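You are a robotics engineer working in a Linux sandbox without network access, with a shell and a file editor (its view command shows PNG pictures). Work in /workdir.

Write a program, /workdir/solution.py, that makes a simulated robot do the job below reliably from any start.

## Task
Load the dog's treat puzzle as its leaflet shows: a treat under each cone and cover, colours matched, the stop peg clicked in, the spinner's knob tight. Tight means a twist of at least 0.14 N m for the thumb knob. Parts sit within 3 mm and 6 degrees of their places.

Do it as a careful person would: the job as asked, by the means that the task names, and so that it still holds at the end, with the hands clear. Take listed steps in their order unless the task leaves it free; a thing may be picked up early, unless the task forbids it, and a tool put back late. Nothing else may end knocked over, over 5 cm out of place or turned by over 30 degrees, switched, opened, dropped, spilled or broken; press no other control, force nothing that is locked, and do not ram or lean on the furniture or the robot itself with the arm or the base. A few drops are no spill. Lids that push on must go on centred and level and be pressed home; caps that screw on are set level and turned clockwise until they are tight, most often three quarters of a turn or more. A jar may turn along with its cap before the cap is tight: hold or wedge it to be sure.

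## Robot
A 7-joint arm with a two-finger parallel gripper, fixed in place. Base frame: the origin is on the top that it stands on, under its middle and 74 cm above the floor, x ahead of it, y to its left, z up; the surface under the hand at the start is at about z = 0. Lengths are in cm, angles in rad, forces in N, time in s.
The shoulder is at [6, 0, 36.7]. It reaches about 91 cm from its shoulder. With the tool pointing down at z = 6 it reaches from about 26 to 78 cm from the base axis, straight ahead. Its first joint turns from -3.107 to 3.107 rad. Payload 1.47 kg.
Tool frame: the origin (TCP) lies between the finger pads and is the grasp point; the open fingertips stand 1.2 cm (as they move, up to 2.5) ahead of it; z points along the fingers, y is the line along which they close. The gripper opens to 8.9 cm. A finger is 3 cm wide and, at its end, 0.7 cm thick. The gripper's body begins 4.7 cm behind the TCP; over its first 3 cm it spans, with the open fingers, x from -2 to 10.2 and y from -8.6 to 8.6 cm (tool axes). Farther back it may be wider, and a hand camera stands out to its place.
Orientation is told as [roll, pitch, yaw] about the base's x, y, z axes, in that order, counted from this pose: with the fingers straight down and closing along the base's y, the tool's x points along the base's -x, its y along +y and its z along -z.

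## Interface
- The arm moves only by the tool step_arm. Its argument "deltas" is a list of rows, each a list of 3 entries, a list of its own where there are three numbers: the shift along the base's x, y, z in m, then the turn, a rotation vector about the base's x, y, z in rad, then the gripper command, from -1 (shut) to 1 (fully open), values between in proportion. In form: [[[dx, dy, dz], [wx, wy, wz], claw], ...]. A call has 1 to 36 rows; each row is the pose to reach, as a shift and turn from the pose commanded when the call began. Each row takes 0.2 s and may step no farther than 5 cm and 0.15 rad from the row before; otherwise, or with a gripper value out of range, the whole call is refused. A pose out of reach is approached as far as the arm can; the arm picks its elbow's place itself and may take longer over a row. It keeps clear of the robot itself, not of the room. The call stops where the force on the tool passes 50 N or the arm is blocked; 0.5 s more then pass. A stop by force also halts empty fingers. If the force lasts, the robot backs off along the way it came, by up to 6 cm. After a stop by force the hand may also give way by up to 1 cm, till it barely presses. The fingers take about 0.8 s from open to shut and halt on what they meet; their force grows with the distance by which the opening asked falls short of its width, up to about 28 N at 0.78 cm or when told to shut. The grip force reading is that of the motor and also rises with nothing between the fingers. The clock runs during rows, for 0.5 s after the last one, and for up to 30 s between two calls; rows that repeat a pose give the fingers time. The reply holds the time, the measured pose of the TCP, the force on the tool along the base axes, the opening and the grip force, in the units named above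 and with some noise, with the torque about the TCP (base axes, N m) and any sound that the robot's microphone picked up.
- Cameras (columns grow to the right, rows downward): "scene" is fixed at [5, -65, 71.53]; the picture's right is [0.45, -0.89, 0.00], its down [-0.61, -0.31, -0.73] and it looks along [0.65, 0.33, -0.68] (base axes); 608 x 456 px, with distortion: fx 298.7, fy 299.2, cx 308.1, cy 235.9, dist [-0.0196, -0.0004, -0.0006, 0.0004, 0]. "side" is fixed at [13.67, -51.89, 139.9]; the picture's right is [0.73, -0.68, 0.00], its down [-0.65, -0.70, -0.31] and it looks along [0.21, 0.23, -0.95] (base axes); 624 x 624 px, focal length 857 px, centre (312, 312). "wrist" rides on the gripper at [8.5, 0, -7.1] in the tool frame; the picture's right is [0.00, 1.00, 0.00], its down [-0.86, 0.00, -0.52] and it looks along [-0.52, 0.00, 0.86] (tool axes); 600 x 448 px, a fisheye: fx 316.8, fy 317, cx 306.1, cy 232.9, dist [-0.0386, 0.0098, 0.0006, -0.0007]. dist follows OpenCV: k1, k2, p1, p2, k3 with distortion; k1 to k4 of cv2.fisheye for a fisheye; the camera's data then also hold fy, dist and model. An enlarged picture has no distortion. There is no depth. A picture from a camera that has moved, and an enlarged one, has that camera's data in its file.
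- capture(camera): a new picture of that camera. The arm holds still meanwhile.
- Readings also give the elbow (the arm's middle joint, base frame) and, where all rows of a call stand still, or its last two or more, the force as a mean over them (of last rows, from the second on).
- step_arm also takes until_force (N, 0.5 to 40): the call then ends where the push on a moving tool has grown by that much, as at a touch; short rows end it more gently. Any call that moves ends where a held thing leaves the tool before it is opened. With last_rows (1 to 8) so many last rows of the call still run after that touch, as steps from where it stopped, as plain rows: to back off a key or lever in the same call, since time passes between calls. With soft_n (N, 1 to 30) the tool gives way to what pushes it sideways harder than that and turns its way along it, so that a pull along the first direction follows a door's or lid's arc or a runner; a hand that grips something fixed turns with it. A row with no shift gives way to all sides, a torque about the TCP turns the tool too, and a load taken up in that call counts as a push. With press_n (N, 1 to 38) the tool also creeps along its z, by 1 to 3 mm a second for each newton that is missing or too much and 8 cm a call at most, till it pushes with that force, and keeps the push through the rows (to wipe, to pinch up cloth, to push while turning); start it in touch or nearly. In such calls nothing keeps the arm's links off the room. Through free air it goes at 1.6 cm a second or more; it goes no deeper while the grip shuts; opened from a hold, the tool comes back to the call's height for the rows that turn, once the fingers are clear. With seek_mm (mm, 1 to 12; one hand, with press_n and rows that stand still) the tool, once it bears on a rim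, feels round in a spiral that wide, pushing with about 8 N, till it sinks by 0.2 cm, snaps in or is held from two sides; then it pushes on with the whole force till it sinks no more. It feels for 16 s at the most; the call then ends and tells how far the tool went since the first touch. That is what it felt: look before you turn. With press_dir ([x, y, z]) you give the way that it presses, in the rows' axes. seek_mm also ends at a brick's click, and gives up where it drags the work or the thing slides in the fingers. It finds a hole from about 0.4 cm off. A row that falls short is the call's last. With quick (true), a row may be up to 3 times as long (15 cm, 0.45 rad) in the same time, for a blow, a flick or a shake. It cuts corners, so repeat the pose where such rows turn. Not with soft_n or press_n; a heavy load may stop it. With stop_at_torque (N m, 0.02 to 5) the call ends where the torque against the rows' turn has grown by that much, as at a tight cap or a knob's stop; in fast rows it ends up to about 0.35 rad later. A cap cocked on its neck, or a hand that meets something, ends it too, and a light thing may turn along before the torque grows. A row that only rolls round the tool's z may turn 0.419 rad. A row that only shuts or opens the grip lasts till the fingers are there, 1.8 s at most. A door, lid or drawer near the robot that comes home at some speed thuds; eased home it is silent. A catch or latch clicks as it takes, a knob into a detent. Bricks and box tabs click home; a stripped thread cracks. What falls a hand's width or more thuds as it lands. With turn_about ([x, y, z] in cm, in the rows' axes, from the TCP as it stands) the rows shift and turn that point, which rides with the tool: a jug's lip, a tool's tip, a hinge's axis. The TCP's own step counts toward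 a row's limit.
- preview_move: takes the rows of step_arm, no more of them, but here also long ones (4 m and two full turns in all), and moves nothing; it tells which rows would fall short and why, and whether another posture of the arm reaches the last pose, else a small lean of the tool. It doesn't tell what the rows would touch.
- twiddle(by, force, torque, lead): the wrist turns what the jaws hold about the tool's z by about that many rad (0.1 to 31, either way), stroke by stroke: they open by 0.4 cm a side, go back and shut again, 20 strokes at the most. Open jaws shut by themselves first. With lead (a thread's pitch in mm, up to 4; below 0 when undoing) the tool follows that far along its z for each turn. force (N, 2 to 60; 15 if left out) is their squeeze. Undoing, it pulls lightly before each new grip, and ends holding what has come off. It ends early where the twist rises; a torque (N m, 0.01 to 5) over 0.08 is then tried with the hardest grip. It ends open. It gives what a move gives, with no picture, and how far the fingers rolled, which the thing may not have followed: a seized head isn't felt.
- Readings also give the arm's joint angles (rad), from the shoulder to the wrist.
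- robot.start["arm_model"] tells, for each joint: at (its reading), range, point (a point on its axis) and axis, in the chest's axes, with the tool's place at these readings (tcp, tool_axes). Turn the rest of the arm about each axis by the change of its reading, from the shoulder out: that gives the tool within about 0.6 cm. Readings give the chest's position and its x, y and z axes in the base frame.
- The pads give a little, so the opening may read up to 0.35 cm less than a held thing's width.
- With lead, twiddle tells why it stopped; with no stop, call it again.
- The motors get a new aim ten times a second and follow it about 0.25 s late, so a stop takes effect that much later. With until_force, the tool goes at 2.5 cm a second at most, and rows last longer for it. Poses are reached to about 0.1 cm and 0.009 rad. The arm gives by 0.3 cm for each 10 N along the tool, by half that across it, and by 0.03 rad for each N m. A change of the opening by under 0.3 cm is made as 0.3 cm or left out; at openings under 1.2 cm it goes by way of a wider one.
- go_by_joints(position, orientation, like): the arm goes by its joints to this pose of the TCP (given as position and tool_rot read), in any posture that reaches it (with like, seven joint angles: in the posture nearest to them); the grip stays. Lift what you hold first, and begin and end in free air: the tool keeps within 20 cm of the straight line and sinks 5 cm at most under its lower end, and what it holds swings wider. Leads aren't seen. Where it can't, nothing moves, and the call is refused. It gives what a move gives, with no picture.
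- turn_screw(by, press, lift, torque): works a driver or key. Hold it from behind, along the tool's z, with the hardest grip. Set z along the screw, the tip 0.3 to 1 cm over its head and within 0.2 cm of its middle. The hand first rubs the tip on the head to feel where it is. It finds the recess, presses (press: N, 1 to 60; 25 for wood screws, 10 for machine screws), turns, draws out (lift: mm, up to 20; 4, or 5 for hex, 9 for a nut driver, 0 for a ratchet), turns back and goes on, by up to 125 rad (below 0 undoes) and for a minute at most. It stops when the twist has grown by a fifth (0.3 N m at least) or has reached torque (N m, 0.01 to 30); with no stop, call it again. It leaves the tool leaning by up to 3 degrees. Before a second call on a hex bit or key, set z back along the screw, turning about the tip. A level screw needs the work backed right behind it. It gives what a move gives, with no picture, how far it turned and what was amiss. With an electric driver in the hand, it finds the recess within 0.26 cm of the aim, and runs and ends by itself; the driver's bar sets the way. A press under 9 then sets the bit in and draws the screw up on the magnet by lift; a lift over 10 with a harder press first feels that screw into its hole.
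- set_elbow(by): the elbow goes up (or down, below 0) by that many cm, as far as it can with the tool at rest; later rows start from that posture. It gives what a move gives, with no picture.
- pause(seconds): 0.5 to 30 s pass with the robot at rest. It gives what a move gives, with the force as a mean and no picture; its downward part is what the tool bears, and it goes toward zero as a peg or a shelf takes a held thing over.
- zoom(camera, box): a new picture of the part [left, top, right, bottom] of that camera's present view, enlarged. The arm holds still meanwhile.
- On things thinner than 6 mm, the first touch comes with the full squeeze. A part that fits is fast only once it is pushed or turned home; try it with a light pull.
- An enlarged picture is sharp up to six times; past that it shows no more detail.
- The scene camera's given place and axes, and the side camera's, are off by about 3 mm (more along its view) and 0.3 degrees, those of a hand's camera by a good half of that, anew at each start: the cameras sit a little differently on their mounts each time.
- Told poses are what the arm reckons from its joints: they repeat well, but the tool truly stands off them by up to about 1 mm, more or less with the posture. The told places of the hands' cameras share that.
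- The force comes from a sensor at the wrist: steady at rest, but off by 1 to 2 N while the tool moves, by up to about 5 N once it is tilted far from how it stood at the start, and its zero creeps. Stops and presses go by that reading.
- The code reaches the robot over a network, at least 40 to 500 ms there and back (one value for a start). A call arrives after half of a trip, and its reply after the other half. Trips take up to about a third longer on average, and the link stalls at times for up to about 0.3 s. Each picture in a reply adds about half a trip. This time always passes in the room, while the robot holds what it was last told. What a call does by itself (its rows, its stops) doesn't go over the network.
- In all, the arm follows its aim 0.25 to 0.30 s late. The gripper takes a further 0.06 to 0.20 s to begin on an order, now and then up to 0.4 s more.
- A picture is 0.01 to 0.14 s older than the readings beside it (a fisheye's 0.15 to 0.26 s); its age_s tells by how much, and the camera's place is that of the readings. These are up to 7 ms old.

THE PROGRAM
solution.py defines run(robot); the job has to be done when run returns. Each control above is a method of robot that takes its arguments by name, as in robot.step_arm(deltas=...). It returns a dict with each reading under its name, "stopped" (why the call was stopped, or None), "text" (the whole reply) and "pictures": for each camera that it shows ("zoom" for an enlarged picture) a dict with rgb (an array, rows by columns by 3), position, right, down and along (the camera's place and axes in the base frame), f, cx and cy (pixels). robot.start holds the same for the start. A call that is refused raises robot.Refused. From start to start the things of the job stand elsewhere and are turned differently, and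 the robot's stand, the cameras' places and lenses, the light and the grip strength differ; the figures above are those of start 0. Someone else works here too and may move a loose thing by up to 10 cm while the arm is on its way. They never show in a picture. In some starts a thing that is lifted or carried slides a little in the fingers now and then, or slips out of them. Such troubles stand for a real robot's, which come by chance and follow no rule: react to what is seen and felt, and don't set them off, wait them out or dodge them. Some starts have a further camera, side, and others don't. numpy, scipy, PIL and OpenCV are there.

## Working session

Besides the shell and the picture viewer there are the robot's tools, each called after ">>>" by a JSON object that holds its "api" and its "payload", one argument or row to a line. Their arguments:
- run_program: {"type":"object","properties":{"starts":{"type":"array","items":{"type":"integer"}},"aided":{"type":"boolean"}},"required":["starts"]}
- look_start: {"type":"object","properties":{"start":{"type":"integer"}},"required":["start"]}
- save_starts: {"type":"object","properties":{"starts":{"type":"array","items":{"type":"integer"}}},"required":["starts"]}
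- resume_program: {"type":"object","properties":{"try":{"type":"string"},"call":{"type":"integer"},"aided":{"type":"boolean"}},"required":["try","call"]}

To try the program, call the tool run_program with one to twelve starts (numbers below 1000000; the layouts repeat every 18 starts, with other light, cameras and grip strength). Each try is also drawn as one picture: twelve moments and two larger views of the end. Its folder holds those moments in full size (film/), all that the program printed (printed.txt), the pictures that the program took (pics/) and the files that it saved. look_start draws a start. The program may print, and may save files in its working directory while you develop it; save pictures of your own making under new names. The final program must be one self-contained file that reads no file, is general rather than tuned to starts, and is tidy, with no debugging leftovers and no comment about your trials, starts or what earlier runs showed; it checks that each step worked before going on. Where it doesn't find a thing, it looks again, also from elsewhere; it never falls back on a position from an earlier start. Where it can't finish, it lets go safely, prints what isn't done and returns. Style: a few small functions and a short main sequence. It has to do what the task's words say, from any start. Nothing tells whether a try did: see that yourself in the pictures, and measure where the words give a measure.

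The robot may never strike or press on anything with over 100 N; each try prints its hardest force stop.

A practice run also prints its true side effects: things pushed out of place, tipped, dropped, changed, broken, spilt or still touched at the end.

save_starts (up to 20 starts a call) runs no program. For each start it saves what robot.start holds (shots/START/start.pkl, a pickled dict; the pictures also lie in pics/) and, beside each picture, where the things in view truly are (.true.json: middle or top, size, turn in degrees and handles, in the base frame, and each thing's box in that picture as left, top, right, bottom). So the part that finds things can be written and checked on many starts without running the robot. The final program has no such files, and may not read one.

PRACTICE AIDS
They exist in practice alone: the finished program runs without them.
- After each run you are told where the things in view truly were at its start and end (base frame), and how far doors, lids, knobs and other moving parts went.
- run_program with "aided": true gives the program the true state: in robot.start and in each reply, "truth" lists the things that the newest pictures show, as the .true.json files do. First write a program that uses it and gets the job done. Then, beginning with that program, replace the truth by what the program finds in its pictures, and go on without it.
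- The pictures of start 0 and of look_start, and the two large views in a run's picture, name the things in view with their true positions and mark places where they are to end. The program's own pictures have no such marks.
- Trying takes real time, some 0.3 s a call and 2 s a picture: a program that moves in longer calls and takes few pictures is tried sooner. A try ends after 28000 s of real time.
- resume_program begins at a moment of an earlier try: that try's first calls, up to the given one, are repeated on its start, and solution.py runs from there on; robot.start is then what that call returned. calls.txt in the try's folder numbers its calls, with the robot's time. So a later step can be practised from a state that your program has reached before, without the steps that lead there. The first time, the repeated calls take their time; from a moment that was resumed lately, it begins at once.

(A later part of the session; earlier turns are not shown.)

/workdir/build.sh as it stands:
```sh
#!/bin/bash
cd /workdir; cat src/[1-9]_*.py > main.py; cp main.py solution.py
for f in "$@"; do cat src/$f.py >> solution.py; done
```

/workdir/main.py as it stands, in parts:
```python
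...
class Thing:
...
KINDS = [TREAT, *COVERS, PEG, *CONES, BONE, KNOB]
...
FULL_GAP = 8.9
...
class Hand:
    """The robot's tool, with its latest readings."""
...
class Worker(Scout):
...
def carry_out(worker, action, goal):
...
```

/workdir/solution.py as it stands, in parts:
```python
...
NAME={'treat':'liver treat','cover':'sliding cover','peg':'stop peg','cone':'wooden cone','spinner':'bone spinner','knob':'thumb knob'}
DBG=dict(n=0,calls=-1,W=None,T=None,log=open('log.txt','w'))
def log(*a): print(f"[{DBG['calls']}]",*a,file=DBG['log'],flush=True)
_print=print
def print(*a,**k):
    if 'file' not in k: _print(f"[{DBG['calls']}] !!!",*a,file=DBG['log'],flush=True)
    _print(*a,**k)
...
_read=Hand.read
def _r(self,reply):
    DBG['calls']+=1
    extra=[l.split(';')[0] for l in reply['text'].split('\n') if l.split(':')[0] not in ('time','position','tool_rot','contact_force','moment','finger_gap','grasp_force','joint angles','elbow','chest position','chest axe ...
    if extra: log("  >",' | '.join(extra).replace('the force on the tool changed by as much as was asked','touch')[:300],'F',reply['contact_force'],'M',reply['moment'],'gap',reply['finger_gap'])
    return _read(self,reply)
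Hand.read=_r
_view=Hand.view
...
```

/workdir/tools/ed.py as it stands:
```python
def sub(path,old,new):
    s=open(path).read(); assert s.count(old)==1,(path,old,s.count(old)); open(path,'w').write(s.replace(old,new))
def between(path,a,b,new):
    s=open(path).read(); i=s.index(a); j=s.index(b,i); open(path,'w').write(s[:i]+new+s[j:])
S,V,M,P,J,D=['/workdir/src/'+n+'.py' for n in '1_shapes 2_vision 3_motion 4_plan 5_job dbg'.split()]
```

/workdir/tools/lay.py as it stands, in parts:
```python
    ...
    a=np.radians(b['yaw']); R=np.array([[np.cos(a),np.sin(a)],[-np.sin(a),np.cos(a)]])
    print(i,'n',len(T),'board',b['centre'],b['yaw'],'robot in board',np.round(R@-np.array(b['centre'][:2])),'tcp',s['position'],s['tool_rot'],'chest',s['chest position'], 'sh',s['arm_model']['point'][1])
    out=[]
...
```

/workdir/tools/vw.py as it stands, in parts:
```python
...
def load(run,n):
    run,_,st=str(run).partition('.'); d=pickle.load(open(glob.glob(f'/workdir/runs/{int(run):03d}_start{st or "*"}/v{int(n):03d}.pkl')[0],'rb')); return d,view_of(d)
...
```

View /workdir/runs/030_start11/film.png

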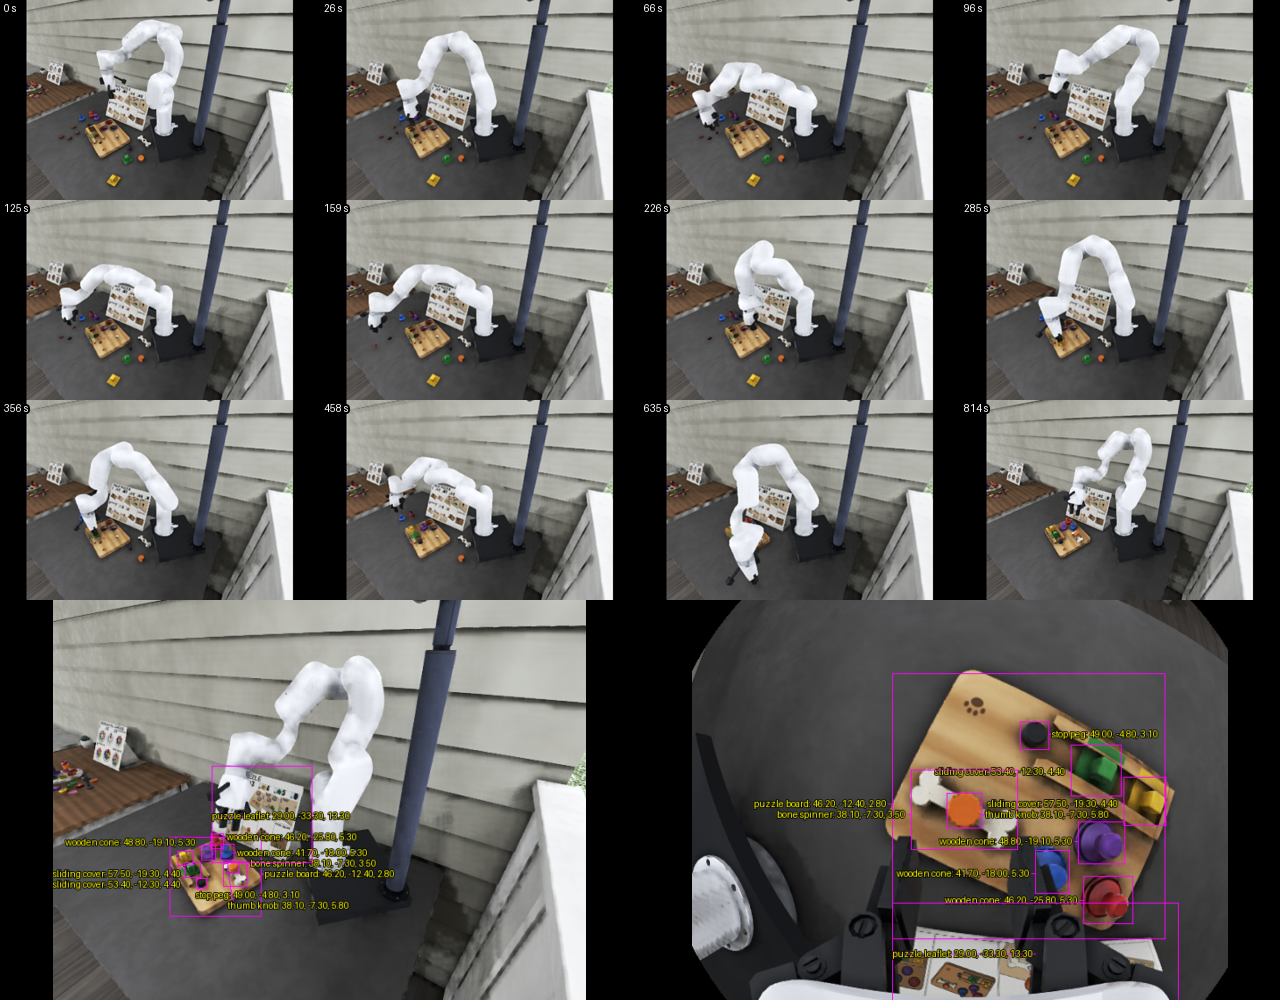

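```bash
cd /workdir; PYTHONPATH=tools python - <<'EOF'
from ed import *
sub(D,"    return _read(self,reply)\n","    r=_read(self,reply); _print(DBG['calls'],reply['time'],*np.round(self.posture,2),*reply['joint angles'],*reply['elbow'],file=DBG['q'],flush=True); return r\n")
sub(D,"log=open('log.txt','w'))","log=open('log.txt','w'),q=open('q.txt','w'))")
sub(D,"not l.startswith('stops so far')","not l.startswith(('stops so far','hardest press'))")
import pickle
d=pickle.load(open('shots/11/start.pkl','rb')); print(d['arm_model']); print(d['text'][-700:])
EOF
./build.sh dbg; cat >> solution.py <<'EOF'
STEPS=STEPS[-2:-1]
EOF
```

```text
{'at': [-0.92084, -0.27419, 0.30857, 2.38499, 0.09564, 1.02084, 2.46755], 'range': [[-3.05433, 3.05433], [-2.02458, 2.05949], [-3.05433, 3.05433], [-0.05236, 3.15905], [-3.05433, 3.05433], [-1.65806, 3.10669], [-3.05433, 3.05433]], 'point': [[6.0, 0.0, 0.0], [6.0, 0.0, 0.0], [1.2, 6.32, 28.21], [5.38, 3.45, 29.56], [31.81, -16.7, 18.23], [31.81, -16.7, 18.23], [37.75, -21.45, 8.52]], 'axis': [[0.0, 0.0, 1.0], [0.7962, 0.6051, 0.0], [-0.1638, 0.2155, 0.9627], [0.5817, 0.8092, -0.0822], [0.666, -0.5319, -0.5229], [0.6236, 0.7817, -0.0009], [-0.0009, -0.0004, -1.0]], 'slides': [False, False, False, False, False, False, False], 'tcp': [37.73, -21.45, -6.46], 'tool_axes': [[-1.0, -0.0007, 0.0009], [-0.0007, 1.0, -0.0004], [-0.0009, -0.0004, -1.0]]}
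time: 0.0
position: [37.75, -21.45, 30.24]
tool_rot: [0.0, 0.0, 0.002]
contact_force: [0.0, 0.0, 0.0]
moment: [0.0, 0.0, 0.0]
finger_gap: 8.88
grasp_force: 0.2
joint angles: [-0.922, -0.274, 0.309, 2.384, 0.096, 1.021, 2.468]
elbow: [5.38, 3.39, 66.32]
chest position: [0.0, 0.0, 36.69]
chest axes: [[1.0, 0.0002, 0.0], [-0.0002, 1.0, 0.0], [0.0, 0.0, 1.0]]
```

>>> {"api": "run_program", "payload": {
  "starts": [11],
  "aided": true
}}

```text
start 11: the program ran to its end; ended at 69 s after 30 calls; force stops 0; side effects: none; picture: runs/031_start11/film.png
truly, at the start (base frame, cm): puzzle board middle [46.4, -12.2, 2.8], turned 119.0 degrees; liver treat middle [69.1, -20.7, 0.8], turned 112.0 degrees; liver treat middle [73.2, -16.0, 0.8], turned 146.0 degrees; liver treat middle [79.8, -18.7, 0.8], turned -176.0 degrees; liver treat middle [62.4, -28.4, 0.8], turned -77.0 degrees; liver treat middle [74.3, -28.6, 0.8], turned -39.0 degrees; wooden cone middle [63.1, -42.1, 2.6], turned 120.0 degrees; wooden cone middle [70.3, -38.2, 2.6], turned 164.0 degrees; wooden cone middle [57.8, -36.6, 2.6], turned 167.0 degrees; sliding cover middle [38.9, 22.1, 1.7], turned 143.0 degrees; sliding cover middle [31.7, 10.6, 1.7], turned 113.0 degrees; bone spinner middle [19.9, -1.3, 0.8], turned 121.0 degrees; stop peg middle [29.8, 3.4, 1.6], turned 148.0 degrees; thumb knob middle [23.2, 12.9, 1.4], turned 151.0 degrees; puzzle leaflet middle [29.0, -33.2, 13.3], turned 138.0 degrees
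truly, at the end (base frame, cm): puzzle board middle [46.4, -12.2, 2.8], turned 119.0 degrees; liver treat middle [69.1, -20.7, 0.8], turned 112.0 degrees; liver treat middle [73.2, -16.0, 0.8], turned 146.0 degrees; liver treat middle [79.8, -18.7, 0.8], turned -176.0 degrees; liver treat middle [62.4, -28.4, 0.8], turned -77.0 degrees; liver treat middle [74.3, -28.6, 0.8], turned -39.0 degrees; wooden cone middle [63.1, -42.1, 2.6], turned 120.0 degrees; wooden cone middle [70.3, -38.2, 2.6], turned 164.0 degrees; wooden cone middle [57.8, -36.6, 2.6], turned 167.0 degrees; sliding cover middle [38.9, 22.1, 1.7], turned 143.0 degrees; sliding cover middle [31.7, 10.6, 1.7], turned 113.0 degrees; bone spinner middle [38.2, -7.0, 3.5], turned 122.0 degrees; stop peg middle [29.8, 3.4, 1.6], turned 148.0 degrees; thumb knob middle [23.2, 12.9, 1.4], turned 151.0 degrees; puzzle leaflet middle [29.0, -33.2, 13.3], turned 138.0 degrees
```

```bash
cd /workdir; cat runs/031_start11/q.txt | cut -c1-140; grep -E "grip|>" runs/031_start11/log.txt | cut -c1-200
```

```text
0 0.0 -0.59 38.32 30.24 -2.55 0.0 0.0 -0.922 -0.274 0.309 2.384 0.096 1.021 2.468 5.38 3.39 66.32
1 1.3 -0.59 38.31 32.99 -2.55 0.0 0.0 -0.918 -0.304 0.298 2.33 0.098 1.105 2.463 4.79 4.1 66.21
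2 6.8 -0.36 36.98 32.37 -0.21 -0.48 -0.0 -0.312 -0.661 -0.007 2.805 -0.234 0.538 0.419 -7.21 4.21 63.0
3 8.3 -0.33 36.9 32.29 -0.01 -0.52 0.0 -0.195 -0.7 -0.164 2.85 -0.213 0.475 0.157 -8.79 2.12 62.51
5 11.8 0.42 33.78 32.06 0.0 -0.26 -0.0 0.384 -0.663 0.031 2.717 0.026 0.824 -0.019 -6.9 -5.11 63.0
7 17.8 -0.57 61.28 32.35 0.01 -0.52 -0.0 -0.204 0.195 -0.379 2.039 0.166 0.403 -0.124 15.9 -4.01 64.49
9 22.0 -0.38 42.3 16.18 -1.51 -0.0 -0.0 0.133 0.159 -0.508 2.412 0.127 0.595 1.422 15.41 -1.29 64.89
11 26.2 -0.29 46.18 16.19 -0.0 0.0 -0.0 -0.038 0.25 -0.253 2.265 0.101 0.639 -0.072 18.09 -1.82 63.8
13 30.4 -0.2 42.33 16.11 1.51 -0.0 0.0 -0.162 0.14 -0.038 2.414 0.012 0.59 -1.517 15.1 -1.7 64.99
15 35.4 -0.2 42.23 16.11 1.51 -0.0 0.0 -0.162 0.138 -0.038 2.417 0.012 0.588 -1.517 15.1 -1.7 64.99
16 40.2 -0.17 15.71 9.88 -0.54 0.53 0.0 -0.173 -0.03 -0.188 2.913 0.246 0.775 0.124 10.0 -1.7 66.11
18 41.8 -0.15 15.23 7.49 -0.57 0.52 0.0 -0.155 0.08 -0.168 2.922 0.339 0.656 0.066 13.29 -1.99 65.49
19 44.7 -0.1 14.16 3.15 -0.61 0.52 0.0 -0.182 0.309 -0.054 2.897 0.571 0.473 -0.101 19.6 -2.83 63.01
20 46.0 -0.1 14.14 3.16 -0.61 0.52 0.0 -0.178 0.311 -0.058 2.894 0.562 0.48 -0.098 19.7 -2.8 62.99
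21 48.8 -0.14 14.93 6.55 -0.58 0.52 0.0 -0.148 0.129 -0.154 2.92 0.384 0.618 0.033 14.71 -2.1 65.09
22 52.3 -0.22 33.21 10.36 -0.52 0.52 -0.0 -0.161 0.363 -0.169 2.304 0.305 0.995 0.171 20.91 -3.29 62.3
24 54.0 -0.22 33.29 9.17 -0.52 0.52 -0.0 -0.164 0.398 -0.164 2.297 0.318 0.967 0.159 21.8 -3.51 61.7
25 59.5 -0.22 33.16 5.89 -0.52 0.53 0.0 -0.147 0.496 -0.176 2.283 0.375 0.901 0.099 24.1 -3.59 60.02
26 60.8 -0.21 33.16 5.88 -0.52 0.53 0.0 -0.147 0.494 -0.175 2.283 0.377 0.899 0.101 24.1 -3.59 60.02
27 62.6 -0.22 33.17 10.84 -0.52 0.53 0.0 -0.131 0.353 -0.204 2.304 0.321 1.011 0.155 20.7 -3.01 62.4
28 66.0 -0.11 32.05 13.16 -1.3 -0.53 -0.0 0.15 0.009 -0.038 2.735 -1.011 0.634 2.428 11.49 0.59 65.99
30 68.5 -0.11 32.04 21.2 -1.3 -0.52 0.0 0.192 -0.284 -0.023 2.744 -0.747 0.843 2.136 2.89 -0.69 66.29
[20] grip: spinner True gap 3.0 f 25.0 r14 psi -0.6 lean -30 t=46.0
[25]   > stopped in row 24: touch F [0.5, -0.1, 0.5] M [-0.04, 0.04, 0.0] gap 3.0
```

```bash
cd /workdir; cat > src/x_res.py <<'EOF'

def restore(robot,path,steps_done=None):
    d=pickle.load(open(path,'rb')); w=Worker(robot); s=w.scene; w.hand.mount=d['mount']; s.board=d['board']; s.leaflet=d['leaflet']
    s.loose=[Thing(KINDS[k],p,1) for k,p in d['loose']]; s.fitted=[Thing(KINDS[k],p) for k,p in d['fitted']]
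    if steps_done: s.fitted=[g for _,g in STEPS[:steps_done]]
    first=sorted(glob.glob(os.path.dirname(path)+'/v*.pkl'))
    s.homes=[p[:3,3] for k,p in max((pickle.load(open(f,'rb'))['loose'] for f in first[:12]),key=len)]
    if d['load']: w.load=Thing(KINDS[d['load'][0]],d['load'][1]); k=w.load.kind; w.hand.claw=2*(k.width-k.squeeze)/FULL_GAP-1
    else: w.hand.claw=2*w.hand.gap/FULL_GAP-1
    return w
import glob,os
EOF
cat > src/x_t.py <<'EOF'

def run(robot):
    w=restore(robot,'/workdir/runs/030_start11/v249.pkl',11)
    f=Hand.follow
    def follow(self,poses,**o):
        if len(poses)>6 and not o:
            for i in range(0,len(poses),4):
                if not f(self,poses[i:i+4]): return False
            return True
        return f(self,poses,**o)
    Hand.follow=follow
    carry_out(w,*STEPS[11])
EOF
./build.sh dbg x_res x_t
```

```text
(no output)
```

>>> {"api": "resume_program", "payload": {
  "try": "030_start11",
  "call": 249,
  "aided": true
}}

```text
start 11: the program ran to its end; ended at 587 s after 42 calls; force stops 0; side effects: none; picture: runs/032_start11/film.png
truly, at the start (base frame, cm): puzzle board middle [46.4, -12.2, 2.8], turned 119.0 degrees; liver treat middle [69.1, -20.7, 0.8], turned 112.0 degrees; liver treat middle [73.2, -16.0, 0.8], turned 146.0 degrees; liver treat middle [79.8, -18.7, 0.8], turned -176.0 degrees; liver treat middle [62.4, -28.4, 0.8], turned -77.0 degrees; liver treat middle [74.3, -28.6, 0.8], turned -39.0 degrees; wooden cone middle [63.1, -42.1, 2.6], turned 120.0 degrees; wooden cone middle [70.3, -38.2, 2.6], turned 164.0 degrees; wooden cone middle [57.8, -36.6, 2.6], turned 167.0 degrees; sliding cover middle [38.9, 22.1, 1.7], turned 143.0 degrees; sliding cover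 middle [31.7, 10.6, 1.7], turned 113.0 degrees; bone spinner middle [19.9, -1.3, 0.8], turned 121.0 degrees; stop peg middle [29.8, 3.4, 1.6], turned 148.0 degrees; thumb knob middle [23.2, 12.9, 1.4], turned 151.0 degrees; puzzle leaflet middle [29.0, -33.2, 13.3], turned 138.0 degrees
truly, at the end (base frame, cm): puzzle board middle [46.3, -12.2, 2.8], turned 120.0 degrees; liver treat middle [53.4, -12.3, 1.7], turned 154.0 degrees; liver treat middle [46.1, -25.5, 1.7], turned 129.0 degrees; liver treat middle [41.6, -17.8, 1.7], turned 173.0 degrees; liver treat middle [57.5, -19.1, 1.7], turned -49.0 degrees; liver treat middle [48.6, -18.9, 1.7], turned -50.0 degrees; wooden cone middle [46.1, -25.6, 5.3], turned 123.0 degrees; wooden cone middle [41.7, -17.7, 5.3], turned 163.0 degrees; wooden cone middle [48.7, -18.9, 5.3], turned 169.0 degrees; sliding cover middle [57.5, -19.2, 4.4], turned 119.0 degrees; sliding cover middle [53.4, -12.2, 4.4], turned 120.0 degrees; bone spinner middle [38.2, -7.0, 3.5], turned -61.0 degrees; stop peg middle [49.1, -4.6, 3.1], turned 172.0 degrees; thumb knob middle [23.2, 12.9, 1.4], turned 151.0 degrees; puzzle leaflet middle [29.0, -33.2, 13.3], turned 138.0 degrees
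```

```bash
cd /workdir; wc -l src/*; ls runs | tail -20
```

```text
  221 src/1_shapes.py
  420 src/2_vision.py
  126 src/3_motion.py
  228 src/4_plan.py
  464 src/5_job.py
   90 src/dbg.py
   39 src/x_job.py
   18 src/x_reach.py
   11 src/x_res.py
   12 src/x_t.py
 1629 total
025_start8
025_start9
026_start11
026_start12
026_start13
026_start14
026_start15
026_start16
027_start0
028_start0
029_start12
029_start14
030_start11
030_start13
030_start14
030_start15
030_start16
030_start17
031_start11
032_start11
```

```bash
cd /workdir; cat src/3_motion.py src/4_plan.py
```

```text
# ---------------------------------------------------------------- the arm

def tool_pose(point, heading, lean):
    """The tool pointing down with its camera towards `heading`, leaning so that the camera's side rises."""
    return frame(*point, heading, -lean, np.pi)


def posture(pose):
    """A tool pose as the arm sees it: bearing, radius, height, the camera's heading from outward, pitch, roll."""
    x, y = pose[:2, 3] - SHOULDER[:2]
    roll, pitch, heading = Rotation.from_matrix(pose[:3, :3]).as_euler("xyz")
    bearing = np.arctan2(y, x)
    return np.array([bearing, np.hypot(x, y), pose[2, 3], wrap(heading - bearing), pitch, wrap(roll - np.pi)])


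def pose_at(posture):
    bearing, radius, height, heading, pitch, roll = posture
    return frame(SHOULDER[0] + radius * np.cos(bearing), SHOULDER[1] + radius * np.sin(bearing), height,
                 heading + bearing, pitch, roll + np.pi)


def wrist_of(poses):
    """Where the arm's sixth joint stands for these tool poses."""
    axis = poses[..., :3, 2]
    flange = poses[..., :3, 3] - 24.7 * axis
    inward = (SHOULDER - flange) * [1, 1, 0]
    return flange + 7.6 * unit(inward - axis * (inward * axis).sum(-1, keepdims=True))


def offset(start, pose):
    """The shift and the rotation vector from one pose to another, in the base's axes."""
    return pose[:3, 3] - start[:3, 3], Rotation.from_matrix(pose[:3, :3] @ start[:3, :3].T).as_rotvec()


def sweep(postures):
    """Poses a row apart on the way through these postures."""
    poses = []
    for start, end in zip(postures, postures[1:]):
        change = end - start
        length = np.linalg.norm(change[:3] * [max(start[1], end[1]), 1, 1])
        turn = np.linalg.norm([change[0] + change[3], change[4], change[5]])
        rows = int(np.ceil(max(length / 3, turn / 0.12)))
        poses += [pose_at(start + change * (k + 1) / rows) for k in range(rows)]
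    return poses


class Hand:
    """The robot's tool, with its latest readings."""

    def __init__(self, robot):
        self.robot = robot
        self.claw = 1.0
        self.mount = np.eye(4)
        self.heard = ""
        self.unloaded = np.zeros(3)  # the force that is read with nothing touching
        self.read(robot.start)

    def read(self, reply):
        self.reply = reply
        self.heard += str(reply.get("heard", ""))
        self.pose = frame(*reply["position"], *reply["tool_rot"][::-1]) @ np.diag([-1.0, 1, -1, 1])
        self.gap = reply["finger_gap"]
        self.posture = posture(self.pose)
        joints = reply["joint angles"]
        self.posture[3] = wrap(self.posture[3] + joints[4] + joints[6]) - joints[4] - joints[6]
        self.flipped = abs(joints[4]) > 1.5
        return reply

    def rows(self, poses):
        offsets = (offset(self.pose, pose) for pose in poses)
        return [[(shift / 100).tolist(), turn.tolist(), self.claw] for shift, turn in offsets]

    def follow(self, poses, **options):
        """Go through these poses; tells whether that ran to its end."""
        size = 36 if np.linalg.norm(offset(self.pose, poses[min(len(poses) - 1, 20)])[1]) < 1.2 else 22
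        if self.read(self.robot.step_arm(deltas=self.rows(poses[:size]), **options))["stopped"]:
            return False
        return len(poses) <= size or (self.at(poses[size - 1], 1.0) and self.follow(poses[size:], **options))

    def at(self, pose, slack):
        shift, turn = offset(self.pose, pose)
        return np.linalg.norm(shift) < slack and np.linalg.norm(turn) < slack / 10

    def straight(self, goal, step=1.5, **options):
        """Go in a straight line; tells whether the tool got there."""
        shift, turn = offset(self.pose, goal)
        rows = int(max(np.linalg.norm(shift) / step, np.linalg.norm(turn) / 0.1)) + 1
        turned = [twist([0, 0, 0, *turn * k / rows])[:3, :3] @ self.pose[:3, :3] for k in range(1, rows + 1)]
        poses = [shifted(self.pose, shift * k / rows) for k in range(1, rows + 1)]
        for pose, axes in zip(poses, turned):
            pose[:3, :3] = axes
        return self.follow(poses + [goal], **options) and self.at(goal, 0.4)

    def push(self, force):
        """Take a step towards pushing straight down with this force, and with none sideways."""
        shift = (self.reply["contact_force"] - self.unloaded - [0, 0, force]) * [0.03, 0.03, 0.05]
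        self.follow([shifted(self.pose, np.clip(shift, -0.4, 0.4) * k / 3) for k in (1, 2, 3, 3, 3)])

    def press_home(self, most, lowest):
        """Push harder and harder, up to that force or down to that height, until a snap is heard; then ease off."""
        for force in range(6, most + 1, 3):
            if "snap" not in self.heard and self.pose[2, 3] > lowest:
                self.push(force)
        for _ in range(12):
            force = self.reply["contact_force"][2] - self.unloaded[2]
            if force > 4:
                self.push(max(force - 8, 1))

    def unflip(self):
        """Turn the wrist back to the side on which the arm reaches farthest. The tool swings about meanwhile."""
        self.read(self.robot.go_by_joints(position=self.reply["position"], orientation=self.reply["tool_rot"],
                                          like=[float(self.posture[0]), -0.5, 0, 2.6, 0, 0.5, 0]))

    def set_gap(self, gap):
        self.claw = float(np.clip(2 * gap / FULL_GAP - 1, -1, 1))
        self.follow([self.pose])

    def look(self):
        return self.view(self.robot.capture(camera="wrist"))

    def view(self, reply):
        view = View(reply["pictures"]["wrist"])
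        view.pose = view.told @ self.mount
        return view.without(hand_bodies(self.pose, self.gap))


# ---------------------------------------------------------------- planning

LEANS = np.radians([0, 8, -8, 15, -15, 22, -22, 30, -30, 37, 44, 50, 56])
OPEN, LET_GO = 1.5, 0.8  # how much wider than a part the fingers stand to come to it, and to leave it
APPROACH, LIFT = 7.0, 3.5
HEIGHTS = (0, 7, 8.5, 10, 11.5, 13, 15, 18, 24, 31, 38)  # at which the tool may travel
RESTS = [(11.5, -4.5), (9.5, -1.0), (3.0, 1.0), (12.5, 8.0)]  # flat places on the board


def hand_balls(gap):
    """The hand as balls in the tool frame: centres, and radii that hold a safety margin."""
    boxes = zip(finger_boxes(gap) + PALM_BOXES + [CAMERA_BOX], [0, 0.1, 0.4, 0.6] * 2 + [0.8] * 4)
    balls = [(point, margin) for box, margin in boxes for point in box_points(box, 0.75 + 1.5 * margin)]
    return np.array([point for point, _ in balls]), np.array([margin for _, margin in balls])


def grip_on(kind, heading, lean):
    """The tool's pose on a part, in the part's frame. A leaning hand holds with its fingers' lower corners."""
    aside = min(0.9, 1.5 * abs(lean))
    corner = kind.grip_height - min(0.35, 1.4 * abs(lean))
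    height = corner + (1.5 - aside) * np.sin(abs(lean)) + 0.6 * np.cos(lean)
    return tool_pose((0, 0, height), heading, lean) @ frame(np.sign(lean) * aside, 0, 0.6 - tip_reach(kind.width))


def backed(poses, distance):
    """Tool poses drawn back from a grip, between straight up and along the fingers."""
    poses = np.array(poses)
    poses[..., :3, 3] += distance * unit([0, 0, 1] - poses[..., :3, 2])
    return poses


class Scene:
    """What is known to stand on the table."""

    def __init__(self):
        self.board = self.leaflet = None
        self.loose = []
        self.fitted = []  # things in their places, with poses in the board's frame
        self.homes = []  # points of the table on which parts stood at first

    def things(self):
        return self.loose + [Thing(thing.kind, self.board @ thing.pose) for thing in self.fitted]

    def lacks(self, kind):
        return sum(thing.kind is kind for thing in self.loose + self.fitted) < kind.count

    def floor(self, kind, point):
        """The height at which a part stands at this point: on the table, on the board or in a well."""
        spot = apply(inv(self.board), point)[0] * [1, 1, 0]
        if kind is TREAT and np.linalg.norm(spot[:2] - WELLS, axis=1).min() < 1.2:
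            return WELL_FLOOR
        return BOARD_TOP if SLAB.distance(spot + [0, 0, 1]) < 0 else 0.0

    def add(self, new):
        """Take note of a loose thing, unless a better sighting speaks against it."""
        twins = [thing for thing in self.loose + self.fitted if thing.kind is new.kind and new.kind.count == 1]
        rivals = twins + [thing for thing in self.loose if apart(thing.pose, new.pose) < 2.2]
        if all(thing.quality <= new.quality and thing not in self.fitted for thing in rivals):
            self.loose = [thing for thing in self.loose if thing not in rivals] + [new]

    def obstacles(self):
        """Poses with their solids, and a margin to keep from them."""
        found = [(np.eye(4), STAND, 0.5)]
        if self.leaflet is not None:
            found += [(self.leaflet @ EASEL_SLOPE, [EASEL_SOLID], 0.3), (self.leaflet, [WALL], 0)]
        elif self.board is not None:
            found.append((self.board, BACKYARD, 0))
        if self.board is not None:
            found.append((self.board, BOARD_SOLIDS, 0))
        return found + [(thing.pose, thing.kind.solids, 0.2) for thing in self.things()]

    def clearances(self, centres, radii, skip=None):
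        """For each set of balls, its distances from the table and from every obstacle, as far as they are small."""
        found = [(centres[..., 2] - radii).min(1)]
        for pose, solids, margin in self.obstacles():
            if skip is None or pose is not skip.pose:
                local = apply(inv(pose), centres)
                corners, border = np.vstack([solid.points for solid in solids]), radii[:, None] + 4
                near = np.all((local > corners.min(0) - border) & (local < corners.max(0) + border), -1)
                distances = np.full(near.shape, np.inf)
                distances[near] = np.min([solid.distance(local[near]) for solid in solids], axis=0)
                found.append((distances - radii).min(1) - margin)
        return np.array(found)

    def room(self, poses, gap, skip=None, load=None):
        """The clearances of the hand, its load and the wrist at these tool poses."""
        points, radii = hand_balls(gap)
        if load:
            points = np.vstack([points, apply(load.pose, load.kind.points[::3])])
            radii = np.pad(radii, (0, len(points) - len(radii)))
        wrist = wrist_of(poses)
        forearm = unit(unit(SHOULDER - wrist) + [0, 0, 0.7])
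        arm = np.stack([poses[:, :3, 3] - 23 * poses[:, :3, 2], wrist, wrist + 9 * forearm], 1)
        centres = np.concatenate([apply(poses, points), arm], 1)
        return self.clearances(centres, np.append(radii, [6.0, 6.5, 5.5]), skip)

    def costs(self, poses, gap, skip=None, least=0.1):
        """How awkward each tool pose is; infinite where it is out of reach or nearer than `least` to something."""
        poses = np.array(poses)
        stretch = np.linalg.norm(wrist_of(poses) - SHOULDER, axis=1)
        heading = abs(np.array([posture(pose)[3] for pose in poses]))
        costs = (0.3 * heading + 2 * np.maximum(heading - 1.8, 0)
                 + 0.3 * np.maximum(stretch - 60, 0) + 0.3 * np.maximum(20 - stretch, 0))
        reached = (stretch > 16) & (stretch < np.where(heading > 2.1, 50, 63.3)) & (heading < 2.9)
        costs[~reached] = np.inf
        if reached.any():
            room = self.room(poses[reached], gap, skip)
            costs[reached] += np.where(room.min(0) < least, np.inf, (np.maximum(1.3 - room[1:], 0) ** 2).sum(0))
        return costs

    def pick_costs(self, tools, thing):
        """The cost of coming to a thing with each of these tool poses."""
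        stages = [(APPROACH, OPEN), (LIFT, OPEN), (0, OPEN), (0, 0)]
        return sum(self.costs(backed(tools, back), thing.kind.width + slack, thing) for back, slack in stages) / 2.5

    def place_costs(self, places, grip, thing):
        """The cost of letting go of a thing at each of these poses, with the tool at `grip` on it."""
        drops = places[:, 2, 3] - places[:, 2, 3].min()
        return self.costs(places @ grip, thing.kind.width + LET_GO, thing) + 1.5 * drops

    def grasp(self, thing, places, steepest=np.inf, headings=None):
        """The best tool pose on a standing thing from which it can be brought to one of these poses, or None."""
        kind, best, least = thing.kind, None, np.inf
        for lean in LEANS[abs(LEANS) <= steepest]:
            for heading in headings or kind.twists:
                grip, cost = grip_on(kind, heading, lean), 6 * abs(lean) + abs(np.sin(2 * heading))
                if cost < least:
                    tools = thing.pose @ kind.turns @ grip
                    picks = cost + self.pick_costs(tools, thing)
                    cost = picks.min() + (self.place_costs(places, grip, thing).min() if picks.min() < least else 0)
                    if cost < least:
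                        best, least = tools[picks.argmin()], cost
        return best

    def any_grasp(self, thing):
        """A tool pose on a thing, however it lies, from which it can be put down nearest to upright, or None."""
        kind = thing.kind
        leans = np.radians(np.arange(-180, 180, 7.5))
        holds = [(0, 0.9), (0, 0.5), (0.7, 0.6), (-0.7, 0.6)]  # how far the tips stand aside and beyond the part's axis
        grips = np.array([[tool_pose((0, 0, kind.grip_height + 0.5), heading, lean) @ frame(aside, 0, depth - tip_reach(kind.width))
                           for heading in kind.twists for aside, depth in holds] for lean in leans])
        tools = thing.pose @ kind.turns[:, None, None] @ grips
        slope, downward = abs(tools[..., 2, 1]), -tools[..., 2, 2]
        unturned = np.maximum(np.maximum(leans - 1.1, -leans - 0.4), 0)[:, None]
        costs = 8 * unturned + 2 * np.arccos(np.clip(downward, -1, 1)) + 5 * slope + 0.1 * (np.arange(grips.shape[1]) % 4)
        usable = (slope < slope.min() + 0.15) & (downward > 0.5)
        tools, costs = tools[usable], costs[usable]
        for batch in np.array_split(costs.argsort(), len(costs) // 200 + 1):
            totals = costs[batch] + self.pick_costs(tools[batch], thing)
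            if totals.min() < np.inf:
                return tools[batch[totals.argmin()]]
        return None

    def rest(self, load):
        """A tool pose at which to put the load down on a free and handy place, as near to upright as may be."""
        spots = np.vstack([apply(self.board, [[*spot, BOARD_TOP] for spot in RESTS]), *self.homes])
        upright = np.arctan2(load.pose[0, 2], -load.pose[2, 2])
        gap = load.kind.width + LET_GO
        tools, costs = [], []
        for lean in np.unique(np.clip(upright, -np.arange(0.1, 1.4, 0.12), np.arange(0.1, 1.4, 0.12))):
            tool = tool_pose((0, 0, 0), 0, lean)
            part, fingers = Thing(load.kind, tool @ load.pose), apply(tool, hand_balls(gap)[0])
            lowest = min(np.vstack(part.bodies())[:, 2].min(), fingers[:, 2].min() - 0.25)
            tool = shifted(tool, -np.append(part.middle()[:2], lowest))
            for spot in spots:
                bearing, radius = posture(frame(*spot))[:2]
                for heading in np.arange(-1.8, 1.9, 0.6):
                    tools.append(frame(*spot, bearing + heading) @ tool)
                    costs.append(10 * tilt_of(part.pose) * (1 + spot[2] / 10) + max(0, 28 - radius, radius - 64))
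        tools = np.array(tools)
        points = apply(tools @ load.pose, load.kind.points[::3])
        points[..., 2] = BOARD_TOP + 0.8
        free = self.clearances(points, np.zeros(points.shape[1]))[1:].min(0)
        costs = np.where(free > 0.7, costs + np.maximum(3 - free, 0) + self.costs(tools, gap), np.inf)
        if costs.min() == np.inf:
            raise Trouble(f"there is no place to put the {load.kind.name} down")
        return tools[costs.argmin()]

    def touch_pose(self, point, stances, stroke=(0, 0, 0)):
        """A tool pose that sets the shut fingertips on a point, best side by side along `stroke`, or None.
        A stance is a lean, and how far the tips' middle then stands aside."""
        tools, costs = [], []
        for (lean, aside), turn in product(stances, np.arange(24) * np.pi / 12):
            tools.append(tool_pose(point, np.arctan2(stroke[1], stroke[0]) + turn, lean) @ frame(aside, 0, -tip_reach(0)))
            costs.append(30 * abs(lean) + 5 * abs(tools[-1][:3, 0] @ stroke))
        costs = (np.array(costs) + self.costs(tools, 0, skip=Thing(None, self.board))
                 + self.costs([raised(tool, 4) for tool in tools], 0))
        return tools[costs.argmin()] if costs.min() < np.inf else None

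    def viewpoint(self, point, distance, gap, heading, best_lean):
        """A tool pose that shows this point from that far or farther, best with this lean and this heading from outward."""
        bearing = np.arctan2(point[1], point[0] - SHOULDER[0])
        turns, leans = np.array(list(product(np.linspace(-2.4, 2.4, 13), np.radians([-10, 0, 15, 30, 45, 60])))).T
        tools = [tool_pose((0, 0, 0), bearing + turn, lean) for turn, lean in zip(turns, leans)]
        for far in (distance, distance + 10, distance + 20):
            poses = [shifted(tool, point - apply(tool @ CAMERA, [0, 0, far])[0]) for tool in tools]
            costs = self.costs(poses, gap, least=2.0)
            costs += 8 * abs(leans - best_lean) if heading is None else 3 * abs(leans - best_lean) + 2 * abs(turns - heading)
            if costs.min() < np.inf:
                return poses[costs.argmin()]
        return pose_at([np.clip(bearing, -1.5, 1.5), 42, 33, 0, -0.5, 0])

    def route(self, start, goal, gap, load=None):
        """Poses from a posture to a tool pose: the lowest way that is roomy, or else the roomiest."""
        end, tips = posture(goal), np.array([pose_at(start), goal])
        at_tips = self.room(tips, gap, load=load).min(0)
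        roomiest, most = None, -np.inf
        outs = (0, 4) if min(start[1], end[1]) < 28 else (0,)  # a step away from the stand before rising
        for out, height, radii in product(outs, HEIGHTS, ((0, 100), (28, 64), (38, 55), (50, 55))):
            ends = np.array([start] * 4 + [end] * 4)
            ends[1:7, 1] += out * (ends[1:7, 1] < 28)
            ends[2:6, 2] = np.maximum(ends[2:6, 2], height)
            ends[3:5, 1] = np.clip(ends[3:5, 1], *radii)
            poses = np.array(sweep(ends) + [goal] * 2)
            stretch = np.linalg.norm(wrist_of(poses) - SHOULDER, axis=1)
            if 14 < stretch.min() and stretch.max() < 64.2:
                room = self.room(poses, gap, load=load).min(0)
                away = np.linalg.norm(poses[:, None, :3, 3] - tips[:, :3, 3], axis=-1)
                spare = (room - np.minimum((at_tips - 0.1 + 0.15 * away).min(1), 1.5)).min()
                if spare > 0:
                    return list(poses)
                if spare > most + 0.1 and room.min() > min(0.2, at_tips.min() - 0.4):
                    roomiest, most = poses, spare
        if roomiest is None:
            raise Trouble("there is no free way for the arm")
        return list(roomiest)
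```

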